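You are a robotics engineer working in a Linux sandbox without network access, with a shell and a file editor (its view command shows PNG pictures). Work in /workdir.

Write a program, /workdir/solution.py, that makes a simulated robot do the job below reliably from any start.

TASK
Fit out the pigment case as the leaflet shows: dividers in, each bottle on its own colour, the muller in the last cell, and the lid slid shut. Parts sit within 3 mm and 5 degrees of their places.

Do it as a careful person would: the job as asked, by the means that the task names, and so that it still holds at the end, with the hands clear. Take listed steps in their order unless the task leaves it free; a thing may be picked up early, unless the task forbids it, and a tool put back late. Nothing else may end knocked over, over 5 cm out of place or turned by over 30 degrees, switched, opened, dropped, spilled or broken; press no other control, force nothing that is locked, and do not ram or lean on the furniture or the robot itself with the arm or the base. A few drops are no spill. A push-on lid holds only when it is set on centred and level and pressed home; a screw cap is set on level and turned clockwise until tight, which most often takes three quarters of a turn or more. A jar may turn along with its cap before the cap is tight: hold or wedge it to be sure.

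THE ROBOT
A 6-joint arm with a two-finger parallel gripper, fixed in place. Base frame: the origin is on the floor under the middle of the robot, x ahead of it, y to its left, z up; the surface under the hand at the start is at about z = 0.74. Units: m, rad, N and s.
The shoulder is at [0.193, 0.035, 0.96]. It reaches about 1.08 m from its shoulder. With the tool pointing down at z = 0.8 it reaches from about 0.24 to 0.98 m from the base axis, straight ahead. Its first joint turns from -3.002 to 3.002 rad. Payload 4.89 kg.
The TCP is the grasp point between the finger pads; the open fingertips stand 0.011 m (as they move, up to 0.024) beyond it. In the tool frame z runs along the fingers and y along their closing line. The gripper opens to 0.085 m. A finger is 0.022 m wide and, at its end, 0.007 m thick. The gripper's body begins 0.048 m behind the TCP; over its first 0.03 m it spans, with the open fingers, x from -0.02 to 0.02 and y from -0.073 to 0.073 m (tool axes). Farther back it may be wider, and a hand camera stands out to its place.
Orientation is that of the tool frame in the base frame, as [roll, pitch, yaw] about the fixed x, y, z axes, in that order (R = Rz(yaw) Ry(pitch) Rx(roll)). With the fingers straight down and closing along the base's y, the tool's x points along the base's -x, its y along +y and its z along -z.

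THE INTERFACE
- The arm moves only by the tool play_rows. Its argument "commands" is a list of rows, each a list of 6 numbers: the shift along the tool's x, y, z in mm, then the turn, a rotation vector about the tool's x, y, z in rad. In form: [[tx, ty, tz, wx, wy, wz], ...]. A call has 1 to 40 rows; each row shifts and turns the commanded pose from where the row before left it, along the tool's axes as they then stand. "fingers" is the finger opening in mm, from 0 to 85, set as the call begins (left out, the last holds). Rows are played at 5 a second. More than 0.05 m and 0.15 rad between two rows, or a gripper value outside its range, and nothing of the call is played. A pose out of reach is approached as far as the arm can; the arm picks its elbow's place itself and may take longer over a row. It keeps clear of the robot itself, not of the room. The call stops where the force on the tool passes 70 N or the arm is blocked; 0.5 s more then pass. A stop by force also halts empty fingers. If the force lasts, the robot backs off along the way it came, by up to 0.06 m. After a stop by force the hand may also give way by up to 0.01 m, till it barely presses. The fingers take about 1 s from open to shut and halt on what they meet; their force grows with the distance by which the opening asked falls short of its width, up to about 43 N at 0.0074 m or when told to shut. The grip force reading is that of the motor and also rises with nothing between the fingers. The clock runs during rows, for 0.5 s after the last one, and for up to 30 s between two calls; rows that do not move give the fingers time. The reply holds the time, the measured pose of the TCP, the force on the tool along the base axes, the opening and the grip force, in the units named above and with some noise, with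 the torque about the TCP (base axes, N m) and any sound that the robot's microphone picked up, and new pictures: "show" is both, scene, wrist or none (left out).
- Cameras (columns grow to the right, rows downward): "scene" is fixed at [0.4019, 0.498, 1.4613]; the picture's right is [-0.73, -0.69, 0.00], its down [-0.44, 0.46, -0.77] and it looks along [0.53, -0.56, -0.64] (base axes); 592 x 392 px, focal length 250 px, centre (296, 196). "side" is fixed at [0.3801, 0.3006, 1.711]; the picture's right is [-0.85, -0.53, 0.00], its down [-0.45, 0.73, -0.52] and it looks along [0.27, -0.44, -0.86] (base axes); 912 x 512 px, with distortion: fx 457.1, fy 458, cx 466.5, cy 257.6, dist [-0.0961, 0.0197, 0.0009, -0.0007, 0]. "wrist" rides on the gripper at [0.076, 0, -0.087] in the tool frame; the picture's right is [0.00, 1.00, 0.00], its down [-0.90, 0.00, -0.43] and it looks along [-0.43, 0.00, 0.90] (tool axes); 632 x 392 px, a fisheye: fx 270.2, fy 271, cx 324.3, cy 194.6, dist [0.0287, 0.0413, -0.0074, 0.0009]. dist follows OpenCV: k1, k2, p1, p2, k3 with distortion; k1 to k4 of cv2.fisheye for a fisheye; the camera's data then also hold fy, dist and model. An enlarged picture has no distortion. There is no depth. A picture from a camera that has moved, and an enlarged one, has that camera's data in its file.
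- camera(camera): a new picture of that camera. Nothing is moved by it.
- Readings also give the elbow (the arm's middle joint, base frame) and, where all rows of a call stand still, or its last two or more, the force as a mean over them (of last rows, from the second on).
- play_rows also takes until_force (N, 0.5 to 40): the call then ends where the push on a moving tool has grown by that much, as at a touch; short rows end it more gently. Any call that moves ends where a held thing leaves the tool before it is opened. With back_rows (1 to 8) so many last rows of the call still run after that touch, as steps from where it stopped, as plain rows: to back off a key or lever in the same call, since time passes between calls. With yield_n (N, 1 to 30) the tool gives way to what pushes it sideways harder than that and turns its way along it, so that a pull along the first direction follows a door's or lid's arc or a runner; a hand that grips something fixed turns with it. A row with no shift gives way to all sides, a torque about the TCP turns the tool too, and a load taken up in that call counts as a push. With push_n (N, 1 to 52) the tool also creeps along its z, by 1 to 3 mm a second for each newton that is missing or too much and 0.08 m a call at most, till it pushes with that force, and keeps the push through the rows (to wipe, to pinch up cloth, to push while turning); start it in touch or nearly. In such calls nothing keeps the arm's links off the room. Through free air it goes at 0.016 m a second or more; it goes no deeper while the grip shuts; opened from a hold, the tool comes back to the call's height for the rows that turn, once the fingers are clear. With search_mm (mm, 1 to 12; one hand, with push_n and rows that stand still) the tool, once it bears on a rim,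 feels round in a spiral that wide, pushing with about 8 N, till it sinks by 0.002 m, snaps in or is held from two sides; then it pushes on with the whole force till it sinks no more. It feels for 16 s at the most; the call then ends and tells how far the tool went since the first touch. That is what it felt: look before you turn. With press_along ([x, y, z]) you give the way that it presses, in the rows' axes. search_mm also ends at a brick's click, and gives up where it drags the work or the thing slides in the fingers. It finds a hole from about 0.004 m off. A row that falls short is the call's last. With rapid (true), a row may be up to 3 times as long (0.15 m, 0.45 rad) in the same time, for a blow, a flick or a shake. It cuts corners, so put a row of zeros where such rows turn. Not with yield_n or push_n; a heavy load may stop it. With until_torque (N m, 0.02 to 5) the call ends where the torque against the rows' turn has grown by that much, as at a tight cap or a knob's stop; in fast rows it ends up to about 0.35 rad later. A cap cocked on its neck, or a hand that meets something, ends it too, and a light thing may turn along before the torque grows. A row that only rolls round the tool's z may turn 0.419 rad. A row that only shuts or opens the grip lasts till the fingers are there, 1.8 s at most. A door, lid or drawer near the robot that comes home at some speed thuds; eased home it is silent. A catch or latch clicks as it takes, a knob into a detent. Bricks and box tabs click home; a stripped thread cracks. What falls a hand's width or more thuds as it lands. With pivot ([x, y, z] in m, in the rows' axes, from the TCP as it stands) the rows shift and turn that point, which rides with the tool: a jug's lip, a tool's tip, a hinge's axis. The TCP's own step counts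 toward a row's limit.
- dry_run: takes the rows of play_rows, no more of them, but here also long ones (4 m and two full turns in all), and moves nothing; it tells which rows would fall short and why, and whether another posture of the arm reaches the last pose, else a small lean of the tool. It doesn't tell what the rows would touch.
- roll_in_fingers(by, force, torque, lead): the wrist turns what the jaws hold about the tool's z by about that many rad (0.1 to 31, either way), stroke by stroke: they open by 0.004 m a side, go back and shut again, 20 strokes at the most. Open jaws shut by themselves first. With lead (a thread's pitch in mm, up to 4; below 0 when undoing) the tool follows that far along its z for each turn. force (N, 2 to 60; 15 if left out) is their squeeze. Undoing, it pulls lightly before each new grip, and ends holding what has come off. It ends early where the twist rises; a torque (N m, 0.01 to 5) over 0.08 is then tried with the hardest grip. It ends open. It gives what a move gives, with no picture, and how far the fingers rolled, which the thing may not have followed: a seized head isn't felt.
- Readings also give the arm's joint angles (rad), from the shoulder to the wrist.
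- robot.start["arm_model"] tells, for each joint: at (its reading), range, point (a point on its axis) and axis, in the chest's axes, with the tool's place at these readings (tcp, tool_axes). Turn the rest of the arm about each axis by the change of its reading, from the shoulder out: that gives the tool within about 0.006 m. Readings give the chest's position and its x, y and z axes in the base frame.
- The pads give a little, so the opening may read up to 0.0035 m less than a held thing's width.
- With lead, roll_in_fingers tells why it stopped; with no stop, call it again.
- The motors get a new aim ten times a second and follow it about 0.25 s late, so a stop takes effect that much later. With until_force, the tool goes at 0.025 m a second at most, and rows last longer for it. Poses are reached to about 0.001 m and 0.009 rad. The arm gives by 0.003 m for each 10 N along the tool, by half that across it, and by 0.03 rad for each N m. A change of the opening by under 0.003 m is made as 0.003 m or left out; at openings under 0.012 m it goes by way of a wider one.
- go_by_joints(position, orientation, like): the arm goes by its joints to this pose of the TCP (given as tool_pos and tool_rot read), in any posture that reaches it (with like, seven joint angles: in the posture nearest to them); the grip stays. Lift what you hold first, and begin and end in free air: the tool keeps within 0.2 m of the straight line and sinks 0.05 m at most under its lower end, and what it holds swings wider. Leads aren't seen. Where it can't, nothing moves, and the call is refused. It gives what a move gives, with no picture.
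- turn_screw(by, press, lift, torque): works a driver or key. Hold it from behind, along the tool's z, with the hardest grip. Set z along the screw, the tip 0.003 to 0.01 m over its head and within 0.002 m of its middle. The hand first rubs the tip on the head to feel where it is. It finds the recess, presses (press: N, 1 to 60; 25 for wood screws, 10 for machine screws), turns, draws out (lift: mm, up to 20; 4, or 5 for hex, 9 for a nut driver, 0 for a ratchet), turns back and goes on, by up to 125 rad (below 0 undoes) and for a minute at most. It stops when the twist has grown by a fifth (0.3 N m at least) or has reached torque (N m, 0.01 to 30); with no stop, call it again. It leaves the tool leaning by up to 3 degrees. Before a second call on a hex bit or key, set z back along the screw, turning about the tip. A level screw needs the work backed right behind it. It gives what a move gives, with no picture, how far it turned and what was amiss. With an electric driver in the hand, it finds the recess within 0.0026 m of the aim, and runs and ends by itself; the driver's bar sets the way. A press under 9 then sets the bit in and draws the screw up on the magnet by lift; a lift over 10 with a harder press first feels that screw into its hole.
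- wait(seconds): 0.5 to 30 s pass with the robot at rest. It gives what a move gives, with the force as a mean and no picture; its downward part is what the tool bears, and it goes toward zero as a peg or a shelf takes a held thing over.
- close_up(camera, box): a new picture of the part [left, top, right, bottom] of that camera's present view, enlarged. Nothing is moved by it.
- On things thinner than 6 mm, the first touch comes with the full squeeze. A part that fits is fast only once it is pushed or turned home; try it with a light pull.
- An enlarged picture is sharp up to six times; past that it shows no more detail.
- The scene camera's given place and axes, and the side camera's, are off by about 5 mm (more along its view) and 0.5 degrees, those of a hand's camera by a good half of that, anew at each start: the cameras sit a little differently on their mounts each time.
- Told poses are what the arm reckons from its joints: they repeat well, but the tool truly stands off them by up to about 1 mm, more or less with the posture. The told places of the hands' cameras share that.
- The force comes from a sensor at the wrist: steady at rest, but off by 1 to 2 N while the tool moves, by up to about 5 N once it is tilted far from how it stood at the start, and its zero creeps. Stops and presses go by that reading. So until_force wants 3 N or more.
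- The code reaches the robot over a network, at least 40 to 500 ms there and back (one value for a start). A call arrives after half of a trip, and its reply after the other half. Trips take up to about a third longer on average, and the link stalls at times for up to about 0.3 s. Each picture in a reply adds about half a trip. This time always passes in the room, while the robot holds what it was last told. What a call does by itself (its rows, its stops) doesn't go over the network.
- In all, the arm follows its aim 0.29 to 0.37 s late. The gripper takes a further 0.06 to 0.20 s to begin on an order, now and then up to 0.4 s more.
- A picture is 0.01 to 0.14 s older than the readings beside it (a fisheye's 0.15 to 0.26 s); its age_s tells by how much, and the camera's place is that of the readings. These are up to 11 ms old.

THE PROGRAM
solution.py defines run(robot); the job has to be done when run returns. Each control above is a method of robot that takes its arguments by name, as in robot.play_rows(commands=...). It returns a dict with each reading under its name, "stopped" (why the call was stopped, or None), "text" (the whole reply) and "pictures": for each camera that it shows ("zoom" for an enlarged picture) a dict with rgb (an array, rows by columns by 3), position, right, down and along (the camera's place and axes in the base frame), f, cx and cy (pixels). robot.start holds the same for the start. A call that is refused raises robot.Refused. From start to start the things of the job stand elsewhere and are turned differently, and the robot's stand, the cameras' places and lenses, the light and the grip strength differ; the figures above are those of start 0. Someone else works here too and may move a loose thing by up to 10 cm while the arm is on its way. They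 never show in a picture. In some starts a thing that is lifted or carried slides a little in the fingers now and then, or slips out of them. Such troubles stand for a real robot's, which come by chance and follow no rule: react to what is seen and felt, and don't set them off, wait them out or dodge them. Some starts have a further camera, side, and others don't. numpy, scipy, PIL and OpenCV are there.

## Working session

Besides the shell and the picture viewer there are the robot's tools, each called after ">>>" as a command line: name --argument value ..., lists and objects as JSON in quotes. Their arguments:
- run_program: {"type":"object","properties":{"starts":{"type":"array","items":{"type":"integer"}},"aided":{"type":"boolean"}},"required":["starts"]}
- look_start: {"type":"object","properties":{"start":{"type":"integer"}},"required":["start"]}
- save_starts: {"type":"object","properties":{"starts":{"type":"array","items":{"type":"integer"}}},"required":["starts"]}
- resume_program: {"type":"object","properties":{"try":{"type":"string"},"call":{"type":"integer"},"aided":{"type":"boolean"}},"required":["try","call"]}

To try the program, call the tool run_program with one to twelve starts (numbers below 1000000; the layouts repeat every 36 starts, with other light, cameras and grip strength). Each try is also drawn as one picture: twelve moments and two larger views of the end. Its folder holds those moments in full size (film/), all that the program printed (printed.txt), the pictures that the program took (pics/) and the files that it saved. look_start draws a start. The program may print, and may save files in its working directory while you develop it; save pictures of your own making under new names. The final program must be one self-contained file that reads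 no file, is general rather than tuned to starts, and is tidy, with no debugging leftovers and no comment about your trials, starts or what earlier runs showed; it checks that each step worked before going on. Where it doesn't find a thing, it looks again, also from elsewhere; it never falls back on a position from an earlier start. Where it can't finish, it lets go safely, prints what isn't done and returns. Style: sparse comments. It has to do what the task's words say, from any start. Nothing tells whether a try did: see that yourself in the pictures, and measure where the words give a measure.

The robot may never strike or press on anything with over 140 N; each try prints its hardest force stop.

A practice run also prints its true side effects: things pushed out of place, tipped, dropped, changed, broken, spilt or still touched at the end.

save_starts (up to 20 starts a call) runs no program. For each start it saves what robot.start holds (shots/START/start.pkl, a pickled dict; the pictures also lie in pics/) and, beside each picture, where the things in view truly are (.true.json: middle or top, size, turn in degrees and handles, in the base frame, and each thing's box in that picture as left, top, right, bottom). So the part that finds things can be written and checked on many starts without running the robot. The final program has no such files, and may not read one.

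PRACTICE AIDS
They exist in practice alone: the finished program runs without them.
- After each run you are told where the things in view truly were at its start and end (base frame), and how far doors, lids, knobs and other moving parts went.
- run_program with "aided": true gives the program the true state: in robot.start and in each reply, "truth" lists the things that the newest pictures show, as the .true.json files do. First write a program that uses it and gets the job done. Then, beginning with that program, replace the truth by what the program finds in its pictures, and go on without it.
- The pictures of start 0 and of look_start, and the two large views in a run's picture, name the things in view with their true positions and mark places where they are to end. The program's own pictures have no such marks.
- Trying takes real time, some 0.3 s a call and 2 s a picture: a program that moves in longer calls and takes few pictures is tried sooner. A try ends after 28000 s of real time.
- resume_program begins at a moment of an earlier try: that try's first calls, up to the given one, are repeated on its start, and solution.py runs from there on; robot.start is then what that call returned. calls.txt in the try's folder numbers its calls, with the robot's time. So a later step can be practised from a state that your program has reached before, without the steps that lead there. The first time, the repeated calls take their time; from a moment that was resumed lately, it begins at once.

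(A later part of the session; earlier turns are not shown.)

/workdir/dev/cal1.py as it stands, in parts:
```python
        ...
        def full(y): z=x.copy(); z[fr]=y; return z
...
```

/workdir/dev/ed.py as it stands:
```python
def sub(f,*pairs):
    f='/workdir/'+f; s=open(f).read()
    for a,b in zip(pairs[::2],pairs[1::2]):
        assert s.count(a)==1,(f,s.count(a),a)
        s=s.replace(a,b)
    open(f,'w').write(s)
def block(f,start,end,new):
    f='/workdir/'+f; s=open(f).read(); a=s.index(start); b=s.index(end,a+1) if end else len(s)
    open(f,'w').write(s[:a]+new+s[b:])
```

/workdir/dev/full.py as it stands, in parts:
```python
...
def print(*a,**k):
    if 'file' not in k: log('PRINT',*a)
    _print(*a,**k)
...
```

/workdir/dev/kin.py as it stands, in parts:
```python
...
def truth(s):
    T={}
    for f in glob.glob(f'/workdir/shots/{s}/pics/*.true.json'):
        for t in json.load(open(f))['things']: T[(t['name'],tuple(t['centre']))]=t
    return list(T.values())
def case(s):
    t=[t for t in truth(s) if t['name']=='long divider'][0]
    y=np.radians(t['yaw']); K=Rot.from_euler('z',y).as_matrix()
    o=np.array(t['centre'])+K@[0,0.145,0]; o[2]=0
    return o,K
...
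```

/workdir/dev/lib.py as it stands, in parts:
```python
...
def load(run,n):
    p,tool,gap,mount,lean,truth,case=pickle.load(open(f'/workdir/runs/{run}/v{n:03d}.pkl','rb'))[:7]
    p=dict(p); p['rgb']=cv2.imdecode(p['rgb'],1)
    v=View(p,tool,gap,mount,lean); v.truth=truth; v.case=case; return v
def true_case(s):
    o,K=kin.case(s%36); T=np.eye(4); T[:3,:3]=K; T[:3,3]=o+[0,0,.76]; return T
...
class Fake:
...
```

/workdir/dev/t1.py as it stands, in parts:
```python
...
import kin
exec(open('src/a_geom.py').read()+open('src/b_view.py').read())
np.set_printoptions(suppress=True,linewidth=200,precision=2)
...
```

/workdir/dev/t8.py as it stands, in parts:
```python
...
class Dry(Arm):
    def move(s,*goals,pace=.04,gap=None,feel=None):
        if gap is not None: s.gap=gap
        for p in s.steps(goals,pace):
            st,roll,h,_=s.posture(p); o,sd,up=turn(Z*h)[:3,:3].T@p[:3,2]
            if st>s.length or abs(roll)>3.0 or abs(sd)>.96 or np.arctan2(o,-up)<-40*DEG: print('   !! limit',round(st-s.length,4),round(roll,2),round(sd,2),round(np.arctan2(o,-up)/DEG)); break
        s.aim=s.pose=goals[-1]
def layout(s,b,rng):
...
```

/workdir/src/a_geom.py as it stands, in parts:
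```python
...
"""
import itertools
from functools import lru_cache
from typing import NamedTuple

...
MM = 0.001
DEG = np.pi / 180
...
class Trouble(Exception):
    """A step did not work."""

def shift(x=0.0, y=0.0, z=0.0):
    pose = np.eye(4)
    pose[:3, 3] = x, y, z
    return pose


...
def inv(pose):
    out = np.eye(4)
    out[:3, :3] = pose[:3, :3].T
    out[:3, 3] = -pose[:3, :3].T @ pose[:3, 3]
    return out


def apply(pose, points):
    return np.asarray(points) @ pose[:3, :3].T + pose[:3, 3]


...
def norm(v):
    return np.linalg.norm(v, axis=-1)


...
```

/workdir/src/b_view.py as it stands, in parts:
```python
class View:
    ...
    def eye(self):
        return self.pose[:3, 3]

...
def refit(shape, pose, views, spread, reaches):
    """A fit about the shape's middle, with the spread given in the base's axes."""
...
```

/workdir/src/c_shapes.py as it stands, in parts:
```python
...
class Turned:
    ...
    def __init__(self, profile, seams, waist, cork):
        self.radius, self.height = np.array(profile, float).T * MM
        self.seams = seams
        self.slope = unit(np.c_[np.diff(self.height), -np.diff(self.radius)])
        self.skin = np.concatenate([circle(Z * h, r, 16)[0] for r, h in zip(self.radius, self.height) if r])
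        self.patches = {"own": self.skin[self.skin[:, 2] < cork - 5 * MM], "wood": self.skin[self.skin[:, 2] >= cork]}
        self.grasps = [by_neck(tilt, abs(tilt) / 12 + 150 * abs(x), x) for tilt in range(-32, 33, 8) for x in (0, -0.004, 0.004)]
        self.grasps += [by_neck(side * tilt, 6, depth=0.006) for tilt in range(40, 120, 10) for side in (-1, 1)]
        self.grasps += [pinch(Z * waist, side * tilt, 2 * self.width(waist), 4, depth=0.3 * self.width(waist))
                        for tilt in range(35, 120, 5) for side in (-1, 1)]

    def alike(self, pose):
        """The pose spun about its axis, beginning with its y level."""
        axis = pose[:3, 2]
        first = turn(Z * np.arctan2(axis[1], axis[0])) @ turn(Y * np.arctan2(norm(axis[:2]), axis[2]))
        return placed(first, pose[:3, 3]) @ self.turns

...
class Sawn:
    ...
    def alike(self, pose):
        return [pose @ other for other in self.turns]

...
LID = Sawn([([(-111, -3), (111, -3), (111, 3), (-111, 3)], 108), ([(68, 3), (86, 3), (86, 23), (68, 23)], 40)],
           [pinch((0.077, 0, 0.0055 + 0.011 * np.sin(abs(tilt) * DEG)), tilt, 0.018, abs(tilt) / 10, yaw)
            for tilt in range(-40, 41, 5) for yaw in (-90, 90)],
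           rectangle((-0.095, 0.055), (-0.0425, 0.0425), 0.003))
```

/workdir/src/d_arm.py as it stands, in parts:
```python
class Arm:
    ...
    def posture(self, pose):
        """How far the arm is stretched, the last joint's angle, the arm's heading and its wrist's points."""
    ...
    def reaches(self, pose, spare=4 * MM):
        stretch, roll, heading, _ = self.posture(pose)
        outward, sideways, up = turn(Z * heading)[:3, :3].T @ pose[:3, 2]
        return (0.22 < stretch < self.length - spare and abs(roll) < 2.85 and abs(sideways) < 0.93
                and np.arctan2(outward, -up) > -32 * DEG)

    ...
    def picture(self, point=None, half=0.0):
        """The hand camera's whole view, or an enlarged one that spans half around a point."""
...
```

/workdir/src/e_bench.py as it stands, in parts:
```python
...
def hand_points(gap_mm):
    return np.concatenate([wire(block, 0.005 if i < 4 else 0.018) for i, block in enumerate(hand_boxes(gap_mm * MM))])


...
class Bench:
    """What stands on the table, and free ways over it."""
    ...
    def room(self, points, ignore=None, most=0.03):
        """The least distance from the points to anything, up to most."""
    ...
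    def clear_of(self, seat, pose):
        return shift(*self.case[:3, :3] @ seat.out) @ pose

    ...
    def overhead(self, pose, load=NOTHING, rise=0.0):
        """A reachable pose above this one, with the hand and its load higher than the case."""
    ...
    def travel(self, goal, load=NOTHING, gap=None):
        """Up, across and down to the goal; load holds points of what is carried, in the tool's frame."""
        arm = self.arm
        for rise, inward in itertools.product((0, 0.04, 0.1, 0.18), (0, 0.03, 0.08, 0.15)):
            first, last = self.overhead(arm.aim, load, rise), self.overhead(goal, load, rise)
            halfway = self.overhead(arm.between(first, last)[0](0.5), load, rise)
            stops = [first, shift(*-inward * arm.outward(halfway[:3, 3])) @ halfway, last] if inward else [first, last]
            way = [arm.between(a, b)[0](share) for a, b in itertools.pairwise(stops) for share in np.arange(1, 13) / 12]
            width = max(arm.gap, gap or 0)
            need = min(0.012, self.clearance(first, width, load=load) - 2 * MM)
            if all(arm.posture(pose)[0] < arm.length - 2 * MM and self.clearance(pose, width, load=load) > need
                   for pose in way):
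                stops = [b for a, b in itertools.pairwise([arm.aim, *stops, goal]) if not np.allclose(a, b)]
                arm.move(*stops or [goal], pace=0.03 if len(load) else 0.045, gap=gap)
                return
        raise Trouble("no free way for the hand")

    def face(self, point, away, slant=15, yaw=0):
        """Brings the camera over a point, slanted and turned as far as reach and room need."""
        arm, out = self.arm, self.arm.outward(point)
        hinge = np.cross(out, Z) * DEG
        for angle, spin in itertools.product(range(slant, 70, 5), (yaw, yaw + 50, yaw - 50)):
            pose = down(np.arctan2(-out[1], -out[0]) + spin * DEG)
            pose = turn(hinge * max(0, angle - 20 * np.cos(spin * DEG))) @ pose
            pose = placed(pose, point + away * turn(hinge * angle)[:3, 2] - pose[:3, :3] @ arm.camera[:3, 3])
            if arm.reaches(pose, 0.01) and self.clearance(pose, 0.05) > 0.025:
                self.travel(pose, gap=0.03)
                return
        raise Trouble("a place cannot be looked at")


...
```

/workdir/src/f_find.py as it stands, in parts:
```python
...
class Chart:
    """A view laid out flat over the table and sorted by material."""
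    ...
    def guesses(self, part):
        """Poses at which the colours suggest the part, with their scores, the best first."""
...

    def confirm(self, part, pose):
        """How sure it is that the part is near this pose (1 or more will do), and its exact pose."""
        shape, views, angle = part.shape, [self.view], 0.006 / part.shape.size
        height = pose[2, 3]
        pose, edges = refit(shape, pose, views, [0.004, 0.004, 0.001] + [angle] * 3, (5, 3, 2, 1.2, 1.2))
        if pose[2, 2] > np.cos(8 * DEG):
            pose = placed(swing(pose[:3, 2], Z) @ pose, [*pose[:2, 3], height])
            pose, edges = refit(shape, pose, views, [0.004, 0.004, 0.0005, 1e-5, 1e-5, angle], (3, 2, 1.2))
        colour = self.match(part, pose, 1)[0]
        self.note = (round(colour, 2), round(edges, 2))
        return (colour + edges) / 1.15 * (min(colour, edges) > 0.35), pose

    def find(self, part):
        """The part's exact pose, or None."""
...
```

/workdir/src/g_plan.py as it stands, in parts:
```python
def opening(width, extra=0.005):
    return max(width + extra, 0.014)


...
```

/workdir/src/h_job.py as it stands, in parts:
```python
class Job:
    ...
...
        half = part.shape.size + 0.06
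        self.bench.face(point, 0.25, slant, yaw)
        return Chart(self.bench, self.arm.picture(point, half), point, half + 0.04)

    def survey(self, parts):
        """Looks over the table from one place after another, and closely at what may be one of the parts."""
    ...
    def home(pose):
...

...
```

```bash
cd /workdir && cat src/g_plan.py src/h_job.py; cat dev/full.py dev/hooks.py dev/mk.sh dev/lg.sh dev/ed.py
```

```text
def opening(width, extra=0.005):
    return max(width + extra, 0.014)


def strain(arm, poses):
    """How awkward the first of these tool poses is for the arm; infinite unless all are reached."""
    tool = poses[0]
    if tool[2, 2] > -0.35 or not all(arm.reaches(pose, 1.5 * MM) for pose in poses):
        return np.inf
    stretch, roll = arm.posture(tool)[:2]
    return 0.1 * abs(roll) + 3 * (1 + tool[2, 2]) + 0.003 / (arm.length - stretch)


def best_seat(bench, part, hold, gap, seats, limit=np.inf, back=0.0):
    """Of the seats, in all the ways the part can stand there, the easiest for a tool at hold in its frame."""
    trials = []
    for seat in seats:
        for pose in part.shape.alike(seat.pose):
            tool = bench.case @ pose @ hold
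            if abs(tool[2, 1]) > (0.5 if back or part.racks else 0.06):
                continue
            poses = [tool, shift(z=4 * MM) @ bench.clear_of(seat, tool)] + [tool @ shift(z=-back)] * bool(back)
            trials.append((strain(bench.arm, poses) + 3 * norm(tool[:3, 3] - part.last) + (pose[2, 2] < 0.99), poses, seat._replace(pose=pose)))
    best = None
    for cost, poses, seat in sorted(trials, key=lambda trial: trial[0]):
        if cost >= limit:
            break
        total = cost
        for pose in poses:
            room = bench.clearance(pose, gap, part)
            total = max(total, cost + 0.012 / room - 0.8 if room > 1.2 * MM else np.inf)
            if total >= limit:
                break
        else:
            best, limit = seat, total
    return limit, best


def free_spots(bench, part, near, radius):
    """Level places with room around them, on the board or just before it, in the case's frame."""
    spots = []
    for x, y in itertools.product(np.arange(-0.33, 0.3, 0.03), (-0.28, -0.25, *np.arange(-0.15, 0.05, 0.03))):
        point = apply(bench.case, [x, y, 0])
        ring = np.concatenate([circle(point + Z * 0.02, r, 16)[0] for r in np.arange(0.01, radius, 0.02)])
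        if bench.room(ring, part) > 0.02 and 0.45 < norm((point - bench.arm.base)[:2]) < 0.78:
            spots.append((norm(point - near), x, y))
    chosen = []
    for _, x, y in sorted(spots):
        if all(np.hypot(x - spot[0], y - spot[1]) > 0.12 for spot in chosen):
            chosen.append((x, y, 0))
    return chosen[:3]


def destinations(bench, part, pose):
    """The part's home, and then places where it can be set down to be taken anew."""
    yield [part.home]
    shape, case = part.shape, bench.case
    middle = apply(pose, shape.middle)
    if part.racks:
        for seat in part.racks:
            if bench.is_free(part, case @ seat.pose) and norm(apply(case @ seat.pose, shape.middle) - middle) > 0.03:
                yield [seat]
    elif shape is not LID:
        spots = apply(case, free_spots(bench, part, middle, 0.06))
        # Set down a little askew, it still settles on its foot.
        leans = [np.eye(4)] + [turn(Z * yaw * DEG) @ turn(Y * 15 * DEG) for yaw in range(0, 360, 30) if pose[2, 2] < 0.3]
        yield [Seat(inv(case) @ bench.rested(shape, shift(*spot) @ lean)) for lean in leans for spot in spots]
        # Lying across the arm's direction it can be swung upright.
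        tilt = turn(Y * max(90 * DEG, np.arccos(min(1, pose[2, 2])))) @ shift(*-shape.middle)
        yield [Seat(inv(case) @ bench.rested(shape, shift(*spot) @ swing(X, bench.arm.outward(spot)) @ turn(Z * yaw * DEG) @ tilt))
               for spot in spots for yaw in (-105, 105)]


def plan(bench, part):
    """The grasp, the opening for it, the part's pose that it refers to, and the seat to bring the part to."""
    part.last = part.middle
    here = [Seat(inv(bench.case) @ part.pose)]
    starts = []
    for grasp in part.shape.grasps:
        limit = np.inf
        for extra, dislike in ((0.018, 0), (0.008, 1.5)):
            limit, start = best_seat(bench, part, grasp.pose, opening(grasp.width, extra), here, limit - dislike, 0.02)
            if start:
                starts.append((grasp.cost + dislike + limit, grasp, opening(grasp.width, extra), bench.case @ start.pose))
    for seats in destinations(bench, part, part.pose):
        best, least = None, np.inf
        for cost, grasp, gap, pose in sorted(starts, key=lambda start: start[0]):
            if cost < least:
                more, seat = best_seat(bench, part, grasp.pose, opening(grasp.width), seats, least - cost)
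                if seat:
                    best, least = (grasp, gap, pose, seat), cost + more
        if best:
            return best
    raise Trouble("no way to take it")


class Job:
    """The steps of the leaflet."""

    def __init__(self, arm, bench, parts):
        self.arm, self.bench = arm, bench
        bench.parts = parts
        self.held = None
        for part, rest in zip(parts, RACKS.values()):
            part.pose = bench.case @ rest
        parts[-1].pose = bench.case @ LID_REST
        bench.face(apply(bench.case, [-0.15, -0.17, 0]), 0.36)
        learn_light(bench, arm.picture())

    def look(self, part, point, slant=15, yaw=0):
        half = part.shape.size + 0.06
        self.bench.face(point, 0.25, slant, yaw)
        return Chart(self.bench, self.arm.picture(point, half), point, half + 0.04)

    def survey(self, parts):
        """Looks over the table from one place after another, and closely at what may be one of the parts."""
        arm, bench = self.arm, self.bench
        places = [part.last for part in parts if part.last is not None]
        places += list(apply(bench.case, [(-0.27, -0.02, 0), (-0.1, -0.2, 0), (-0.3, 0.15, 0), (-0.38, -0.22, 0),
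                                          (0.25, -0.15, 0), (0, 0, 0), (0, -0.35, 0)]))
        for place in places:
            if all(part.pose is not None for part in parts):
                break
            bench.face(place, 0.38)
            chart = Chart(bench, arm.picture(), place, 0.36)
            sightings = []
            for part in parts:
                points = []
                for score, pose in chart.guesses(part) if part.pose is None else []:
                    point = apply(pose, part.shape.middle)
                    if all(norm(point - other) > 0.04 for other in points):
                        points.append(point)
                        sightings.append((score, part, point))
            for _, part, point in sorted(sightings, key=lambda sighting: -sighting[0]):
                if part.pose is None:
                    part.pose = self.look(part, point).find(part)

    def lose(self, part):
        part.last, part.pose = part.middle, None

    def check(self, part):
        """Looks at the part where it is thought to be."""
        chart = self.look(part, part.middle)
        sure, pose = chart.confirm(part, part.pose)
        self.lose(part)
        part.pose = pose if sure >= 1 else chart.find(part)

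    def is_home(self, part):
        if part.pose is None:
            return False
        home = self.bench.case @ part.home.pose
        return norm(part.middle - apply(home, part.shape.middle)) < 4 * MM and part.pose[2, 2] > np.cos(5 * DEG)

    def take(self, part, grasp, gap, pose):
        arm, bench, shape = self.arm, self.bench, part.shape
        bench.travel(bench.overhead(pose @ grasp.pose @ shift(z=-0.02)), gap=gap)
        half = shape.size + 0.03
        sure, pose = Chart(bench, arm.picture(part.middle, half), part.middle, half + 0.04).confirm(part, pose)
        if sure < 0.9:
            self.lose(part)
            raise Trouble("it is not where it was")
        part.pose, tool = pose, pose @ grasp.pose
        if arm.move(tool @ shift(z=-0.02), feel=5) or arm.move(tool, feel=5, pace=0.01):
            raise Trouble("the hand met something")
        arm.grip(0)
        if abs(arm.gap - grasp.width) > 3.5 * MM:
            raise Trouble("the grip missed")
        self.held = inv(arm.pose) @ pose
        self.lose(part)
        arm.move(shift(z=0.014) @ arm.aim, pace=0.005)

    def sight(self, part, seat):
        """Sees how the part sits in the fingers, and gives the tool's pose that has it in the seat."""
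        arm, bench, shape = self.arm, self.bench, part.shape
        pose = arm.pose @ self.held
        view = arm.picture(apply(arm.pose, [0.025, 0, 0.03]), 0.13)
        pose, edges = refit(shape, pose, [view], [0.002] * 3 + [0.002 / shape.size] * 3, (5, 3, 1.5, 1, 0.7))
        if edges < 0.5:
            raise Trouble("it is not seen in the fingers")
        self.held, case = inv(arm.pose) @ pose, bench.case
        if seat.outline:
            view.hide(apply(pose, shape.skin))
            for other in bench.parts:
                if self.is_home(other):
                    view.hide(apply(other.pose, other.shape.skin))
            case, edges = fit(seat.outline, case, [view], [0.002, 0.002, 0.0005, 0.001, 0.001, 0.005], (4, 2, 1.2, 1))
            if edges < 0.4:
                raise Trouble("its place is not seen")
            if seat.outline is case_outline:
                bench.case = bench.case @ nudge(six_of(inv(bench.case) @ case) * [1, 1, 0, 0, 0, 1])
        return case @ seat.pose @ inv(self.held)

    def steady(self, part, goal, tolerance):
        """Makes runs at a tool pose till the held part is within the tolerance (mm, along its own axes)."""
        arm, skin = self.arm, part.shape.skin
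        for attempt in range(6):
            if attempt:
                arm.move(shift(z=3 * MM) @ goal @ turn([0.012] * 3))
            arm.move(goal)
            error = apply(inv(goal @ self.held) @ arm.pose @ self.held, skin) - skin
            if (np.abs(error) < np.multiply(tolerance, MM * (1 + 0.15 * attempt))).all():
                break

    def lower(self, part, seat):
        arm, bench, shape = self.arm, self.bench, part.shape
        above = shift(z=seat.depth + 4 * MM)
        bench.travel(shift(z=6 * MM) @ above @ bench.case @ seat.pose @ inv(self.held), apply(self.held, shape.skin))
        play = 0.7 * MM
        for x, y in ((0, 0), (0, 0), (0, 1.2), (0, -1.2), (2, 0), (-2, 0), (0, 2.4), (0, -2.4)):
            tool = self.sight(part, seat._replace(pose=seat.pose @ shift(x * play, y * play)))
            self.steady(part, above @ tool, (0.8, 0.5 if part.racks else 0.8, 2))
            arm.move(shift(z=-7 * MM) @ tool, feel=4, pace=0.02)
            if arm.pose[2, 3] < tool[2, 3] + 2.5 * MM:
                return
            arm.move(above @ tool, pace=0.02)
        raise Trouble("it does not go in")

    def slide(self, part, seat):
        arm, bench = self.arm, self.bench
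        outside = shift(*bench.case[:3, 0] * 0.227)
        bench.travel(outside @ bench.case @ seat.pose @ inv(self.held), apply(self.held, part.shape.skin))
        for y, z in ((0, 0), (0, 1), (0, -1), (1.2, 0), (-1.2, 0), (0, 2), (0, -2), (0, 3)):
            tool = self.sight(part, seat._replace(pose=seat.pose @ shift(0, y * MM, z * MM)))
            self.steady(part, outside @ tool, (2, 0.8, 0.8))
            arm.move(shift(*bench.case[:3, 0] * -0.008) @ tool, feel=5, pace=0.02)
            if (arm.pose - tool)[:3, 3] @ bench.case[:3, 0] < 2 * MM:
                return
            arm.move(outside @ tool, pace=0.015)
        raise Trouble("it does not slide in")

    def release(self, part):
        arm = self.arm
        part.pose, self.held = arm.pose @ self.held, None
        arm.grip(opening(arm.gap))
        arm.move(shift(z=0.02) @ arm.aim, pace=0.01)

    def fit_in(self, part):
        for attempt in range(6):
            try:
                if attempt and part.pose is not None:
                    self.check(part)
                if part.pose is None:
                    self.survey([other for other in self.bench.parts if other.pose is None])
                if part.pose is None:
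                    return False
                if self.is_home(part):
                    return True
                grasp, gap, pose, seat = plan(self.bench, part)
                self.take(part, grasp, gap, pose)
                (self.slide if part.shape is LID else self.lower)(part, seat)
                self.release(part)
            except Trouble as trouble:
                print(f"{part.name}: {trouble}")
                if self.held is not None:
                    if self.arm.gap > 2 * MM:
                        return False
                    part.last, self.held = self.arm.pose[:3, 3] * (X + Y) + Z * self.bench.case[2, 3], None
                self.arm.grip(min(0.085, opening(self.arm.gap, 0.01)))
        return False


def kit():
    """The parts in the leaflet's order."""
    def home(pose):
        return Seat(pose, Z * (RIM + 4 * MM), case_outline)

    parts = [Part("long divider", LONG, "wood", home(np.eye(4)), ["long"])]
    parts += [Part("short divider", SHORT, "wood", home(shift(x) @ turn(Z * 90 * DEG)), ["long", "near", "middle", "far"])
              for x in (-PITCH, 0, PITCH)]
    parts += [Part(name, MULLER if name == "muller" else BOTTLE, name, home(shift(*cell))) for name, cell in CELLS.items()]
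    return parts + [Part("lid", LID, "yellow ochre", Seat(shift(0.003, 0, 0.0597), X * 0.227))]


def run(robot):
    arm, parts = Arm(robot), kit()
    job = Job(arm, find_case(arm), parts)
    job.survey(parts)
    for part in parts:
        if not job.fit_in(part):
            print("not done:", part.name)
            break
import traceback
def _true(part,point):
    key={'muller':'muller','lid':'sliding lid'}.get(part.name,part.name)
    c=[t for t in STATE.get('truth') or [] if key in t['name']]
    return min(c,key=lambda t:norm(np.array(t['centre'])-point)) if c else None
def _cmp(part,pose):
    if pose is None: return 'None'
    m=apply(pose,part.shape.middle); t=_true(part,m); K=STATE['bench'].case
    s=f"at {apply(inv(K),m)*1000} tilt {np.arccos(min(1,pose[2,2]))/DEG:.1f}"
    return s+(f" ERR {(m-t['centre'])*1000} ttilt {t['tilt']}" if t else '')
def _wrap(cls,name,after):
    f=getattr(cls,name) if cls else globals()[name]
    def g(*a,**k):
        t=_time.process_time(); r=f(*a,**k); after(r,_time.process_time()-t,*a); return r
    setattr(cls,name,g) if cls else globals().__setitem__(name,g)
_wrap(Chart,'find',lambda r,t,s,p:log('FIND',p.name,_cmp(p,r),f'{t:.1f}s'))
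_wrap(Chart,'confirm',lambda r,t,s,p,q:log('  confirm',p.name,round(r[0],2),s.note,_cmp(p,r[1])))
_wrap(None,'plan',lambda r,t,b,p:log('PLAN',p.name,'w',r[0].width,'cost',round(r[0].cost,1),'rel tilt',round(np.arccos(-r[0].pose[2,2])/DEG),'pick tilt',round(np.arccos(min(1,-(r[1]@r[0].pose)[2,2]))/DEG),'to',r[2].pose[:3,3]*1000,round(np.arccos(min(1,r[2].pose[2,2]))/DEG),f'{t:.1f}s'))
_sight=Job.sight
def _sight2(self,part,seat):
    h,K=self.held,self.bench.case; STATE['fits']=[]
    try: return _sight(self,part,seat)
    finally: log('SIGHT',part.name,'slid',six_of(self.held@inv(h))*1000,'case',six_of(inv(K)@self.bench.case)[[0,1,5]]*1000,STATE['fits'][-2:],_cmp(part,self.arm.pose@self.held))
Job.sight=_sight2
_wrap(None,'fit',lambda r,t,*a:STATE.setdefault('fits',[]).append(round(r[1],2)))
_print=print
def print(*a,**k):
    if 'file' not in k: log('PRINT',*a)
    _print(*a,**k)
_run=run
def run(robot):
    try: _run(Spy(robot))
    except Exception: log(traceback.format_exc()); raise
    log('END cpu',_time.process_time())

import pickle, time as _time
np.set_printoptions(suppress=True, linewidth=220, precision=2)
LOG = open('log.txt', 'w')
STATE = {'n': 0, 'calls': 0}
def log(*a): print(f"[{STATE['calls']}]", *a, file=LOG, flush=True)
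_vinit = View.__init__
def _view_init(self, picture, tool, gap, mount, lean):
    _vinit(self, picture, tool, gap, mount, lean)
    self.n = STATE['n']; STATE['n'] += 1
    p = dict(picture); p['rgb'] = cv2.imencode('.png', picture['rgb'])[1]
    pickle.dump((p, tool, gap, mount, lean, STATE.get('truth'), STATE.get('bench') and STATE['bench'].case), open(f'v{self.n:03d}.pkl', 'wb'))
    log('view', self.n)
View.__init__ = _view_init
_binit = Bench.__init__
def _bench_init(self, *a):
    _binit(self, *a); STATE['bench'] = self
Bench.__init__ = _bench_init
class Spy:
    def __init__(self, robot):
        self._r = robot; self.start = robot.start; self.Refused = robot.Refused
    def __getattr__(self, name):
        def call(**kw):
            r = getattr(self._r, name)(**kw); STATE['calls'] += 1
            if r.get('truth') is not None: STATE['truth'] = r['truth']
            if 'tool_pos' in r:
                extra = [l for l in r['text'].split('\n') if l.split(':')[0] not in ('time','tool_pos','tool_rot','contact_force','ft_torque','finger_gap','finger_force','joint angles','elbow','chest position','chest axes','mean force',"joints allow a turn about the tool's z of")]
                log('   .', name, len(kw.get('commands', [])), {k: (round(v,1) if isinstance(v,float) else v) for k, v in kw.items() if k != 'commands'}, r['tool_pos'], 'F', r.get('mean force', r['contact_force']), 'T', r['ft_torque'], 'g', r['finger_gap'], r['finger_force'], [e[:40] if 'as was asked' in e else e for e in extra] or '')
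            return r
        return call
#!/bin/bash
cd /workdir; cat src/*.py dev/hooks.py $1 > solution.py && python3 -c "import ast;ast.parse(open('solution.py').read())"
#!/bin/bash
# lg.sh RUN pattern
for f in /workdir/runs/$1*/log.txt; do echo "== $(basename $(dirname $f))"; grep -E "${2:-PRINT|Trace|Error|END}" $f | cut -c1-${3:-190}; done
def sub(f,*pairs):
    f='/workdir/'+f; s=open(f).read()
    for a,b in zip(pairs[::2],pairs[1::2]):
        assert s.count(a)==1,(f,s.count(a),a)
        s=s.replace(a,b)
    open(f,'w').write(s)
def block(f,start,end,new):
    f='/workdir/'+f; s=open(f).read(); a=s.index(start); b=s.index(end,a+1) if end else len(s)
    open(f,'w').write(s[:a]+new+s[b:])
```

```bash
cd /workdir && cat dev/t8.py dev/lib.py dev/par.sh; ls runs | tail -8; ls runs/016_*4* | head -20; git add -A src dev >/dev/null 2>&1; git commit -qm wip; timeout 500 python3 dev/t8.py "[25]" v
```

```text
exec(open('dev/lib.py').read())
class Dry(Arm):
    def move(s,*goals,pace=.04,gap=None,feel=None):
        if gap is not None: s.gap=gap
        for p in s.steps(goals,pace):
            st,roll,h,_=s.posture(p); o,sd,up=turn(Z*h)[:3,:3].T@p[:3,2]
            if st>s.length or abs(roll)>3.0 or abs(sd)>.96 or np.arctan2(o,-up)<-40*DEG: print('   !! limit',round(st-s.length,4),round(roll,2),round(sd,2),round(np.arctan2(o,-up)/DEG)); break
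        s.aim=s.pose=goals[-1]
def layout(s,b,rng):
    parts=kit(); b.parts=parts; K=b.case
    for p,r in zip(parts,RACKS.values()): p.pose=K@r
    parts[-1].pose=K@LID_REST
    for p in parts[4:12]:
        t=[t for t in kin.truth(s) if p.name in t['name']]
        if not t: p.pose=K@p.home.pose; continue
        t=t[0]; c=apply(inv(K),t['centre']); out=c[:2]-np.clip(c[:2],[-.35,-.17],[.41,.09])
        az=np.arctan2(out[1],out[0])+(rng.normal()*(.5 if t['tilt']>100 else .1) if t['tilt']>40 else 0)
        p.pose=b.rested(p.shape,K@shift(*c)@turn(Z*az)@turn(Y*t['tilt']*DEG)@shift(z=-.026))
    return parts
def dry(arm,b,p):
    out=''
    for k in range(5):
        g,gap,pose,seat=plan(b,p); tool=pose@g.pose; held=inv(g.pose)
        b.travel(b.overhead(tool@shift(z=-.02)),gap=gap); arm.move(tool,gap=g.width)
        c1=b.clearance(tool,gap,p); t0=np.arccos(min(1,p.pose[2,2]))/DEG; p.pose=None; arm.move(shift(z=.014)@tool)
        goal=b.case@seat.pose@g.pose; c2=b.clearance(goal,opening(g.width),p)
        b.travel(b.clear_of(seat,goal),apply(held,p.shape.skin)); arm.move(goal); p.pose=goal@held; arm.move(shift(z=.02)@goal)
        out+=f"[{t0:.0f}: {np.arccos(min(1,-tool[2,2]))/DEG:.0f}/{np.arccos(min(1,-goal[2,2]))/DEG:.0f} w{g.width*1000:.0f} c{c1*1000:.1f}/{c2*1000:.1f}]"
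        if np.allclose(seat.pose[:3,3],p.home.pose[:3,3]): return out,k,min(c1,c2)
    return out+' LOOP',9,0
if __name__=='__main__':
  for s in eval(sys.argv[1]):
    arm=Dry(Fake(s)); b=Bench(arm,true_case(s)); t=time.time(); line_=f'{s}:'
    for p in layout(s,b,np.random.default_rng(s)):
        try:
            b.face(p.middle,.25); out,k,c=dry(arm,b,p)
            if k>1 or c<.0025 or len(sys.argv)>2: line_+=f' {p.name[:5]}{out}'
            elif k: line_+=f' {p.name[:5]}+'
        except Trouble as e: line_+=f' {p.name} TROUBLE {e}'; p.pose=b.case@p.home.pose
    print(line_,f'{time.time()-t:.0f}s',flush=True)
import pickle,sys,json,time,glob
sys.path.insert(0,'/workdir/dev')
import kin
exec(''.join(open(f).read() for f in sorted(glob.glob('/workdir/src/*.py'))))
np.set_printoptions(suppress=True,linewidth=220,precision=2)
def load(run,n):
    p,tool,gap,mount,lean,truth,case=pickle.load(open(f'/workdir/runs/{run}/v{n:03d}.pkl','rb'))[:7]
    p=dict(p); p['rgb']=cv2.imdecode(p['rgb'],1)
    v=View(p,tool,gap,mount,lean); v.truth=truth; v.case=case; return v
def true_case(s):
    o,K=kin.case(s%36); T=np.eye(4); T[:3,:3]=K; T[:3,3]=o+[0,0,.76]; return T
def img(v,g=.8): return (255*(v.rgb/255)**g).astype(np.uint8)[...,::-1].copy()
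def dots(im,v,pts,col=(255,0,255),r=12):
    if len(pts)==0: return im
    for u in v.project(pts): cv2.circle(im,tuple(int(q) for q in np.clip(u*16,-1e6,1e6)),r,col,-1,cv2.LINE_AA,4)
    return im
def sheet(ims,cols,w=None,name='pics/m.png'):
    if w: ims=[cv2.resize(i,(w,int(i.shape[0]*w/i.shape[1])),interpolation=cv2.INTER_AREA if w<i.shape[1] else cv2.INTER_CUBIC) for i in ims]
    H=max(i.shape[0] for i in ims);W=max(i.shape[1] for i in ims)
    out=np.zeros((H*((len(ims)+cols-1)//cols),W*cols,3),np.uint8)
    for k,i in enumerate(ims): out[H*(k//cols):H*(k//cols)+i.shape[0],W*(k%cols):W*(k%cols)+i.shape[1]]=i
    cv2.imwrite('/workdir/'+name,out)
class Fake:
    def __init__(s,n): s.start=pickle.load(open(f'/workdir/shots/{n}/start.pkl','rb'))
#!/bin/bash
export OMP_NUM_THREADS=1; cd /workdir; python3 $1 "range(18)" > /tmp/a.txt 2>&1 & python3 $1 "range(18,36)" > /tmp/b.txt 2>&1; wait; cat /tmp/a.txt /tmp/b.txt
010_start9
011_start4
012_start2
013_start2
014_start4
015_start4
016_start4
016_start8
calls.txt
film
film.png
log.txt
pics
printed.txt
solution.py
v000.pkl
v001.pkl
v002.pkl
v003.pkl
v004.pkl
v005.pkl
v006.pkl
v007.pkl
v008.pkl
v009.pkl
v010.pkl
v011.pkl
v012.pkl
25: long [0: 0/0 w5 c12.2/9.5] short[0: 0/0 w5 c12.2/8.5] short[0: 10/10 w5 c10.2/5.6] short[0: 30/30 w5 c12.1/6.4][0: 0/0 w5 c12.2/8.5] ultra[113: 48/50 w44 c13.5/8.4][15: 8/16 w22 c30.0/3.6] malac[0: 0/0 w22 c30.0/6.2] yello[0: 0/0 w22 c30.0/6.2] cinna[22: 6/16 w22 c30.0/3.6] vine [0: 16/16 w22 c16.1/3.6] chalk[0: 0/0 w22 c30.0/6.2] violet earth TROUBLE no way to take it mulle[0: 16/16 w22 c30.0/3.6] lid[0: 0/0 w18 c17.7/10.1] 16sbash: git: command not found
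```

View /workdir/start0/pics/000_side.png

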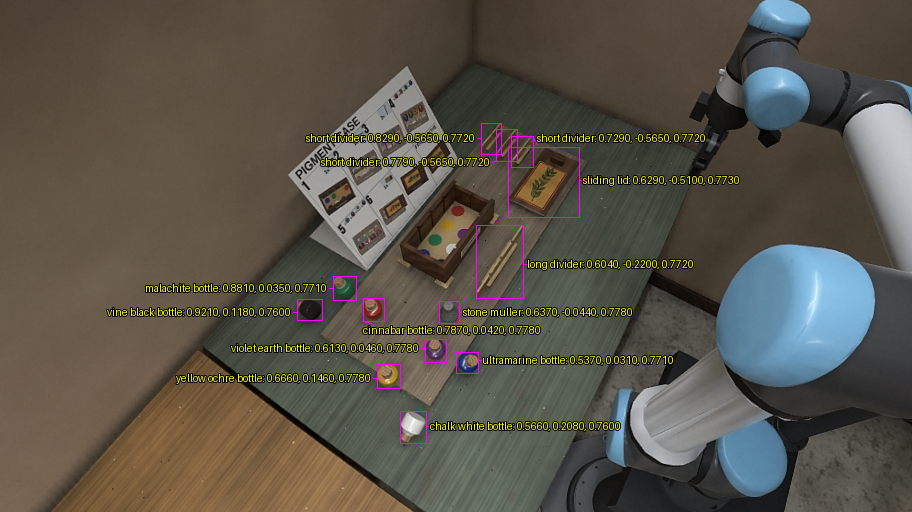

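```bash
cd /workdir && mkdir -p bak && cp -r src bak/src0 && cat > /tmp/q.py <<'E'
exec(open('dev/lib.py').read())
K=true_case(25)
for t in kin.truth(25): print(t['name'],apply(inv(K),t['centre'])*1000,t.get('tilt'),np.array(t['centre']))
E
python3 /tmp/q.py; ls shots/25/pics
```

```text
long divider [  -0. -145.   12.] 0 [ 0.7  -0.12  0.77]
short divider [345.  80.  12.] 0 [ 0.93 -0.47  0.77]
short divider [345.  30.  12.] 0 [ 0.88 -0.47  0.77]
short divider [345. -20.  12.] 0 [ 0.83 -0.47  0.77]
ultramarine bottle [-331. -247.    0.] 113 [0.6  0.21 0.76]
malachite bottle [-241.   39.   18.] 0 [0.89 0.12 0.78]
yellow ochre bottle [-309.  -39.   18.] 0 [0.81 0.19 0.78]
cinnabar bottle [-217. -212.   11.] 22 [0.64 0.1  0.77]
vine black bottle [-174. -105.   18.] 0 [0.74 0.05 0.78]
chalk white bottle [-288. -119.   18.] 0 [0.73 0.17 0.78]
violet earth bottle [-265.  165.    0.] 113 [1.01 0.14 0.76]
stone muller [-357.  107.   18.] 0 [0.96 0.24 0.78]
sliding lid [ 290. -120.   13.] 0 [ 0.73 -0.41  0.77]
000_scene.json
000_scene.png
000_scene.true.json
000_side.json
000_side.png
000_side.true.json
000_wrist.json
000_wrist.png
000_wrist.true.json
```

>>> look_start --start 25

```text
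time: 0.0
tool_pos: [0.4108, -0.2983, 1.0454]
tool_rot: [3.142, 0.0, -3.141]
contact_force: [0.0, 0.0, 0.0]
ft_torque: [0.0, 0.0, 0.0]
finger_gap: 0.0851
finger_force: 0.0
joint angles: [-1.0, -0.093, 0.0, 1.909, 1.817, 1.571, -1.0]
elbow: [0.0449, 0.0369, 1.3831]
chest position: [-0.0, 0.0001, 0.96]
chest axes: [[1.0, 0.0, 0.0], [0.0, 1.0, 0.0], [0.0, 0.0, 1.0]]
pictures: runs/017_start25/pics/000_scene.png, runs/017_start25/pics/000_wrist.png, runs/017_start25/pics/000_side.png
```

```bash
cd /workdir && python3 -c "
import cv2,json
im=cv2.imread('shots/25/pics/000_side.png')
t=json.load(open('shots/25/pics/000_side.true.json'))
t=t if isinstance(t,list) else list(t.values())[0]
for x in t:
    if 'violet' in x['name']: print(x); b=x['box']
cx,cy=(b[0]+b[2])//2,(b[1]+b[3])//2
c=im[max(0,cy-60):cy+60,max(0,cx-80):cx+80]
cv2.imwrite('pics/m.png',cv2.resize(c,None,fx=5,fy=5,interpolation=cv2.INTER_CUBIC))
"
```

```text
Traceback (most recent call last):
  File "<string>", line 6, in <module>
    for x in t:
             ^
TypeError: 'float' object is not iterable
```

View /workdir/pics/m.png

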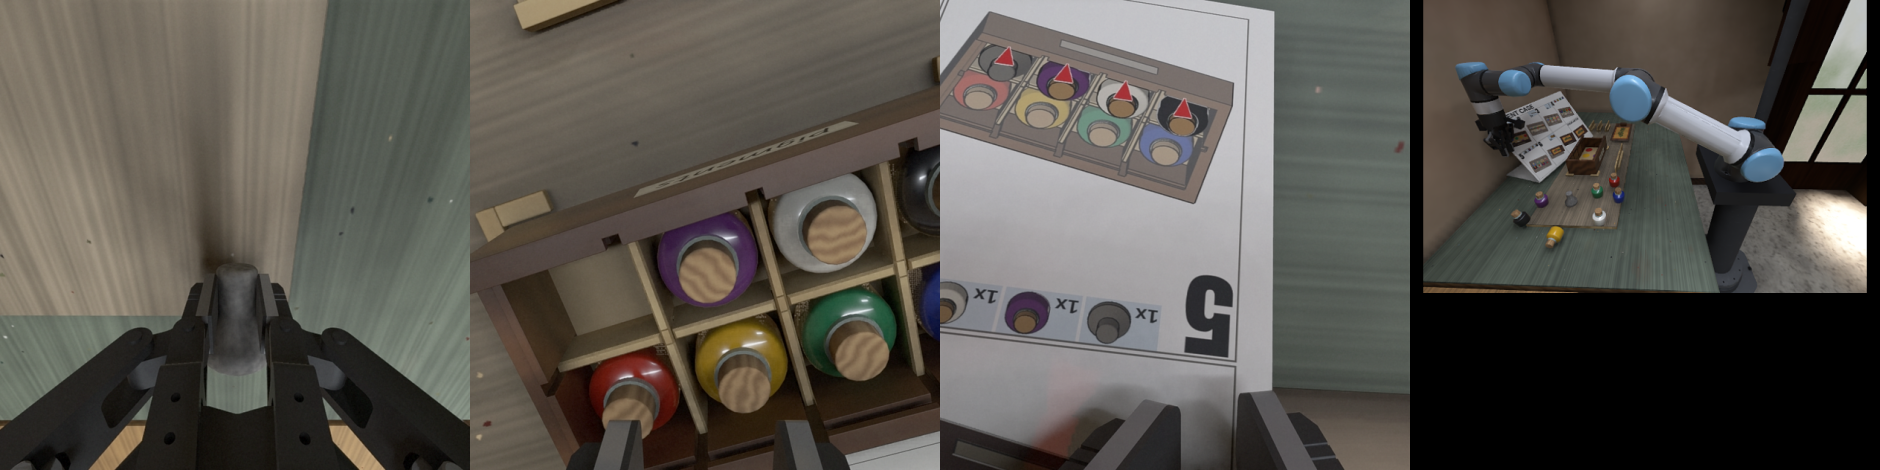

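```bash
cd /workdir && python3 -c "
import cv2,json
im=cv2.imread('shots/25/pics/000_side.png')
t=json.load(open('shots/25/pics/000_side.true.json'))
t=[v for v in t.values() if isinstance(v,list) and v and isinstance(v[0],dict)][0]
for x in t:
    if 'violet' in x['name']: print(x); b=x['box']
cx,cy=int(b[0]+b[2])//2,int(b[1]+b[3])//2
c=im[max(0,cy-60):cy+60,max(0,cx-80):cx+80]
cv2.imwrite('pics/m.png',cv2.resize(c,None,fx=5,fy=5,interpolation=cv2.INTER_CUBIC))
"
```

```text
{'name': 'violet earth bottle', 'centre': [1.014, 0.145, 0.76], 'size': [0.044, 0.044, 0.052], 'yaw': 112.0, 'tilt': 113, 'foot_top_z': [0.721, 0.799], 'box': [277, 272, 304, 296]}
```

View /workdir/pics/m.png

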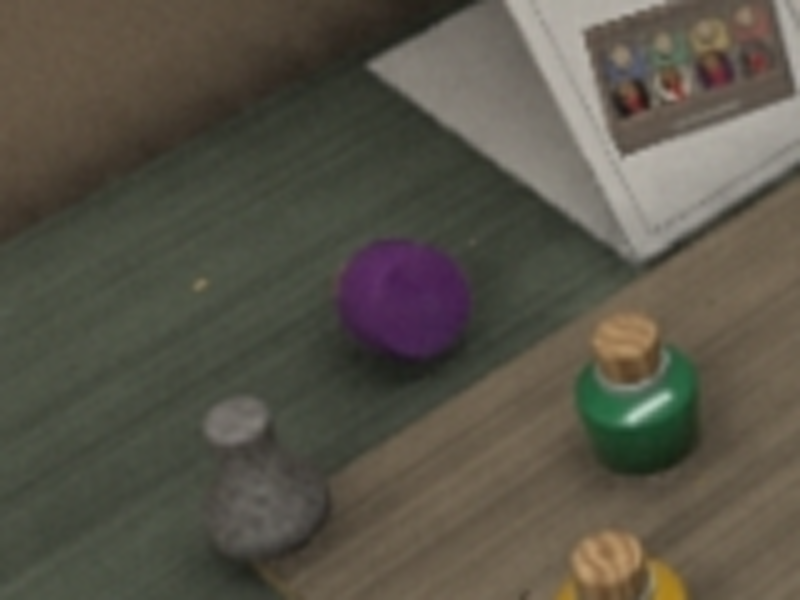

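```bash
cd /workdir && cat > /tmp/q.py <<'E'
exec(open('dev/t8.py').read().split("if __name__")[0])
s=25
arm=Dry(Fake(s)); b=Bench(arm,true_case(s)); parts=layout(s,b,np.random.default_rng(s))
for p in parts[:10]: p.pose=b.case@p.home.pose
p=parts[10]; print((inv(b.case)@p.pose)[:3,2])
for g in p.shape.grasps:
    for pose in p.shape.alike(p.pose):
        tool=pose@g.pose
        if abs(tool[2,1])>.5 or tool[2,2]>-.35: continue
        if arm.reaches(tool,.0015):
            gap=opening(g.width,.008)
            h=apply(tool,hand_points(round(gap/MM)))
            if b.room(h,p)>-.003: print(round(g.width,3),round(np.arccos(-g.pose[2,2])/DEG),round(np.arccos(-tool[2,2])/DEG),round(tool[2,1],2),'wrist',round(b.room(arm.posture(tool)[3],p,.11)-.075,3),'hand',round(b.room(h,p),4), arm.posture(tool)[0]-arm.length)
E
python3 /tmp/q.py
```

```text
[ 0.    0.92 -0.39]
```

```bash
cd /workdir && cat >> /tmp/q.py <<'E'
print(arm.length,arm.hand,arm.link,arm.side)
rows=[]
for g in p.shape.grasps:
    for pose in p.shape.alike(p.pose):
        tool=pose@g.pose
        if abs(tool[2,1])>.3 or tool[2,2]>-.1: continue
        gap=opening(g.width,.008)
        h=apply(tool,hand_points(round(gap/MM)))
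        st,roll=arm.posture(tool)[:2]
        if st<arm.length+.02: print(round(g.width,3),round(np.arccos(-g.pose[2,2])/DEG),'tilt',round(np.arccos(-tool[2,2])/DEG),round(tool[2,1],2),'wrist',round(b.room(arm.posture(tool)[3],p,.11)-.075,3),'hand',round(b.room(h,p),4),'st', round(st-arm.length,4),'roll',round(roll,2))
E
python3 /tmp/q.py
```

```text
[ 0.    0.92 -0.39]
0.8170409259171292 0.24206000418283619 0.10004073647407184 0.13398944000000002
0.044 115 tilt 14 0.24 wrist 0.015 hand -0.0045 st 0.0113 roll 0.06
0.044 115 tilt 14 -0.24 wrist 0.015 hand -0.0045 st 0.0113 roll -3.08
```

```bash
cd /workdir && cat > /tmp/e.py <<'E'
exec(open('dev/ed.py').read())
sub('src/c_shapes.py','''                        for tilt in range(35, 120, 5) for side in (-1, 1)]''','''                        for tilt in (*range(35, 120, 5), *range(120, 170, 10)) for side in (-1, 1)]''')
block('src/h_job.py','    def survey','    def lose','''    def survey(self, parts):
        """Looks over the table from one place after another, and closely at what may be one of the parts."""
        arm, bench = self.arm, self.bench
        places = [part.last for part in parts if part.last is not None]
        places += list(apply(bench.case, [(-0.27, -0.02, 0), (-0.1, -0.2, 0), (-0.3, 0.15, 0), (-0.38, -0.22, 0),
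                                          (0.25, -0.15, 0), (0, 0, 0), (0, -0.35, 0)]))
        for place in places:
            if all(part.pose is not None for part in parts):
                break
            sightings = []
            with suppress(NoWay):
                bench.face(place, 0.38)
                chart = Chart(bench, arm.picture(), place, 0.36)
                sightings = [(*found, part) for part in parts if part.pose is None for found in chart.sightings(part)]
            for _, point, part in sorted(sightings, key=lambda sighting: -sighting[0]):
                if part.pose is None:
                    with suppress(NoWay):
                        part.pose = self.look(part, point).find(part)

''')
sub('src/f_find.py','''    def confirm(self''','''    def sightings(self, part):
        """Scores and points that are worth a closer look."""
        found = []
        for score, pose in self.guesses(part):
            point = apply(pose, part.shape.middle)
            if all(norm(point - other) > 0.04 for _, other in found):
                found.append((score, point))
        return found

    def confirm(self''')
sub('src/a_geom.py','import itertools\n','import itertools\nfrom contextlib import suppress\n','''def shift(x''','''class NoWay(Trouble):
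    """A step was given up before anything moved."""


def shift(x''')
sub('src/e_bench.py','Trouble("no free way','NoWay("no free way','Trouble("a place cannot','NoWay("a place cannot')
sub('src/g_plan.py','Trouble("no way','NoWay("no way')
sub('src/h_job.py','''        arm.move(shift(z=0.014) @ arm.aim, pace=0.005)''','''        arm.move(shift(z=0.018) @ arm.aim, pace=0.005)''',
'''        view = arm.picture(apply(arm.pose, [0.025, 0, 0.03]), 0.13)
        pose, edges = refit(shape, pose, [view], [0.002] * 3 + [0.002 / shape.size] * 3, (5, 3, 1.5, 1, 0.7))
        if edges < 0.5:
            raise Trouble("it is not seen in the fingers")
        self.held, case = inv(arm.pose) @ pose, bench.case
''','''        view = arm.picture(apply(arm.pose, [0.025, 0, 0.03]), 0.13)
        views = [view, arm.picture(apply(pose, -X * 0.09), 0.1)] if shape is LID else [view]
        pose, edges = refit(shape, pose, views, [0.002] * 3 + [0.002 / shape.size] * 3, (5, 3, 1.5, 1, 0.7))
        if edges > 0.5:
            self.held = inv(arm.pose) @ pose
        elif seat.outline or shape is LID:
            raise Trouble("it is not seen in the fingers")
        case = bench.case
''','''        above = shift(z=seat.depth + 4 * MM)''','''        above = bench.clear_of(seat, shift(z=4 * MM))''',
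'''        outside = shift(*bench.case[:3, 0] * 0.227)''','''        outside = bench.clear_of(seat, np.eye(4))''',
'''        for attempt in range(6):
            try:''','''        for attempt in range(10):
            try:''',
'''            print("not done:", part.name)
            break
''','''            print("not done:", part.name)
            break
    arm.move(job.bench.overhead(arm.aim, rise=0.05))
''')
sub('dev/full.py',"(r[1]@r[0].pose)","(r[2]@r[0].pose)","r[2].pose[:3,3]*1000,round(np.arccos(min(1,r[2].pose[2,2]))","r[3].pose[:3,3]*1000,round(np.arccos(min(1,r[3].pose[2,2]))")
E
python3 /tmp/e.py && python3 dev/t8.py "[25]" v && dev/mk.sh dev/full.py
```

```text
25: long [0: 0/0 w5 c12.2/9.5] short[0: 0/0 w5 c12.2/8.5] short[0: 10/10 w5 c10.2/5.6] short[0: 30/30 w5 c12.1/6.4][0: 0/0 w5 c12.2/8.5] ultra[113: 48/50 w44 c13.5/8.4][15: 8/16 w22 c30.0/3.6] malac[0: 0/0 w22 c30.0/6.2] yello[0: 0/0 w22 c30.0/6.2] cinna[22: 6/16 w22 c30.0/3.6] vine [0: 16/16 w22 c16.1/3.6] chalk[0: 0/0 w22 c30.0/6.2] viole[113: 17/17 w44 c14.8/15.4][113: 48/50 w44 c12.5/8.0][15: 15/0 w22 c30.0/6.2] mulle[0: 16/16 w22 c30.0/3.6] lid[0: 0/0 w18 c17.7/10.1] 19s
```

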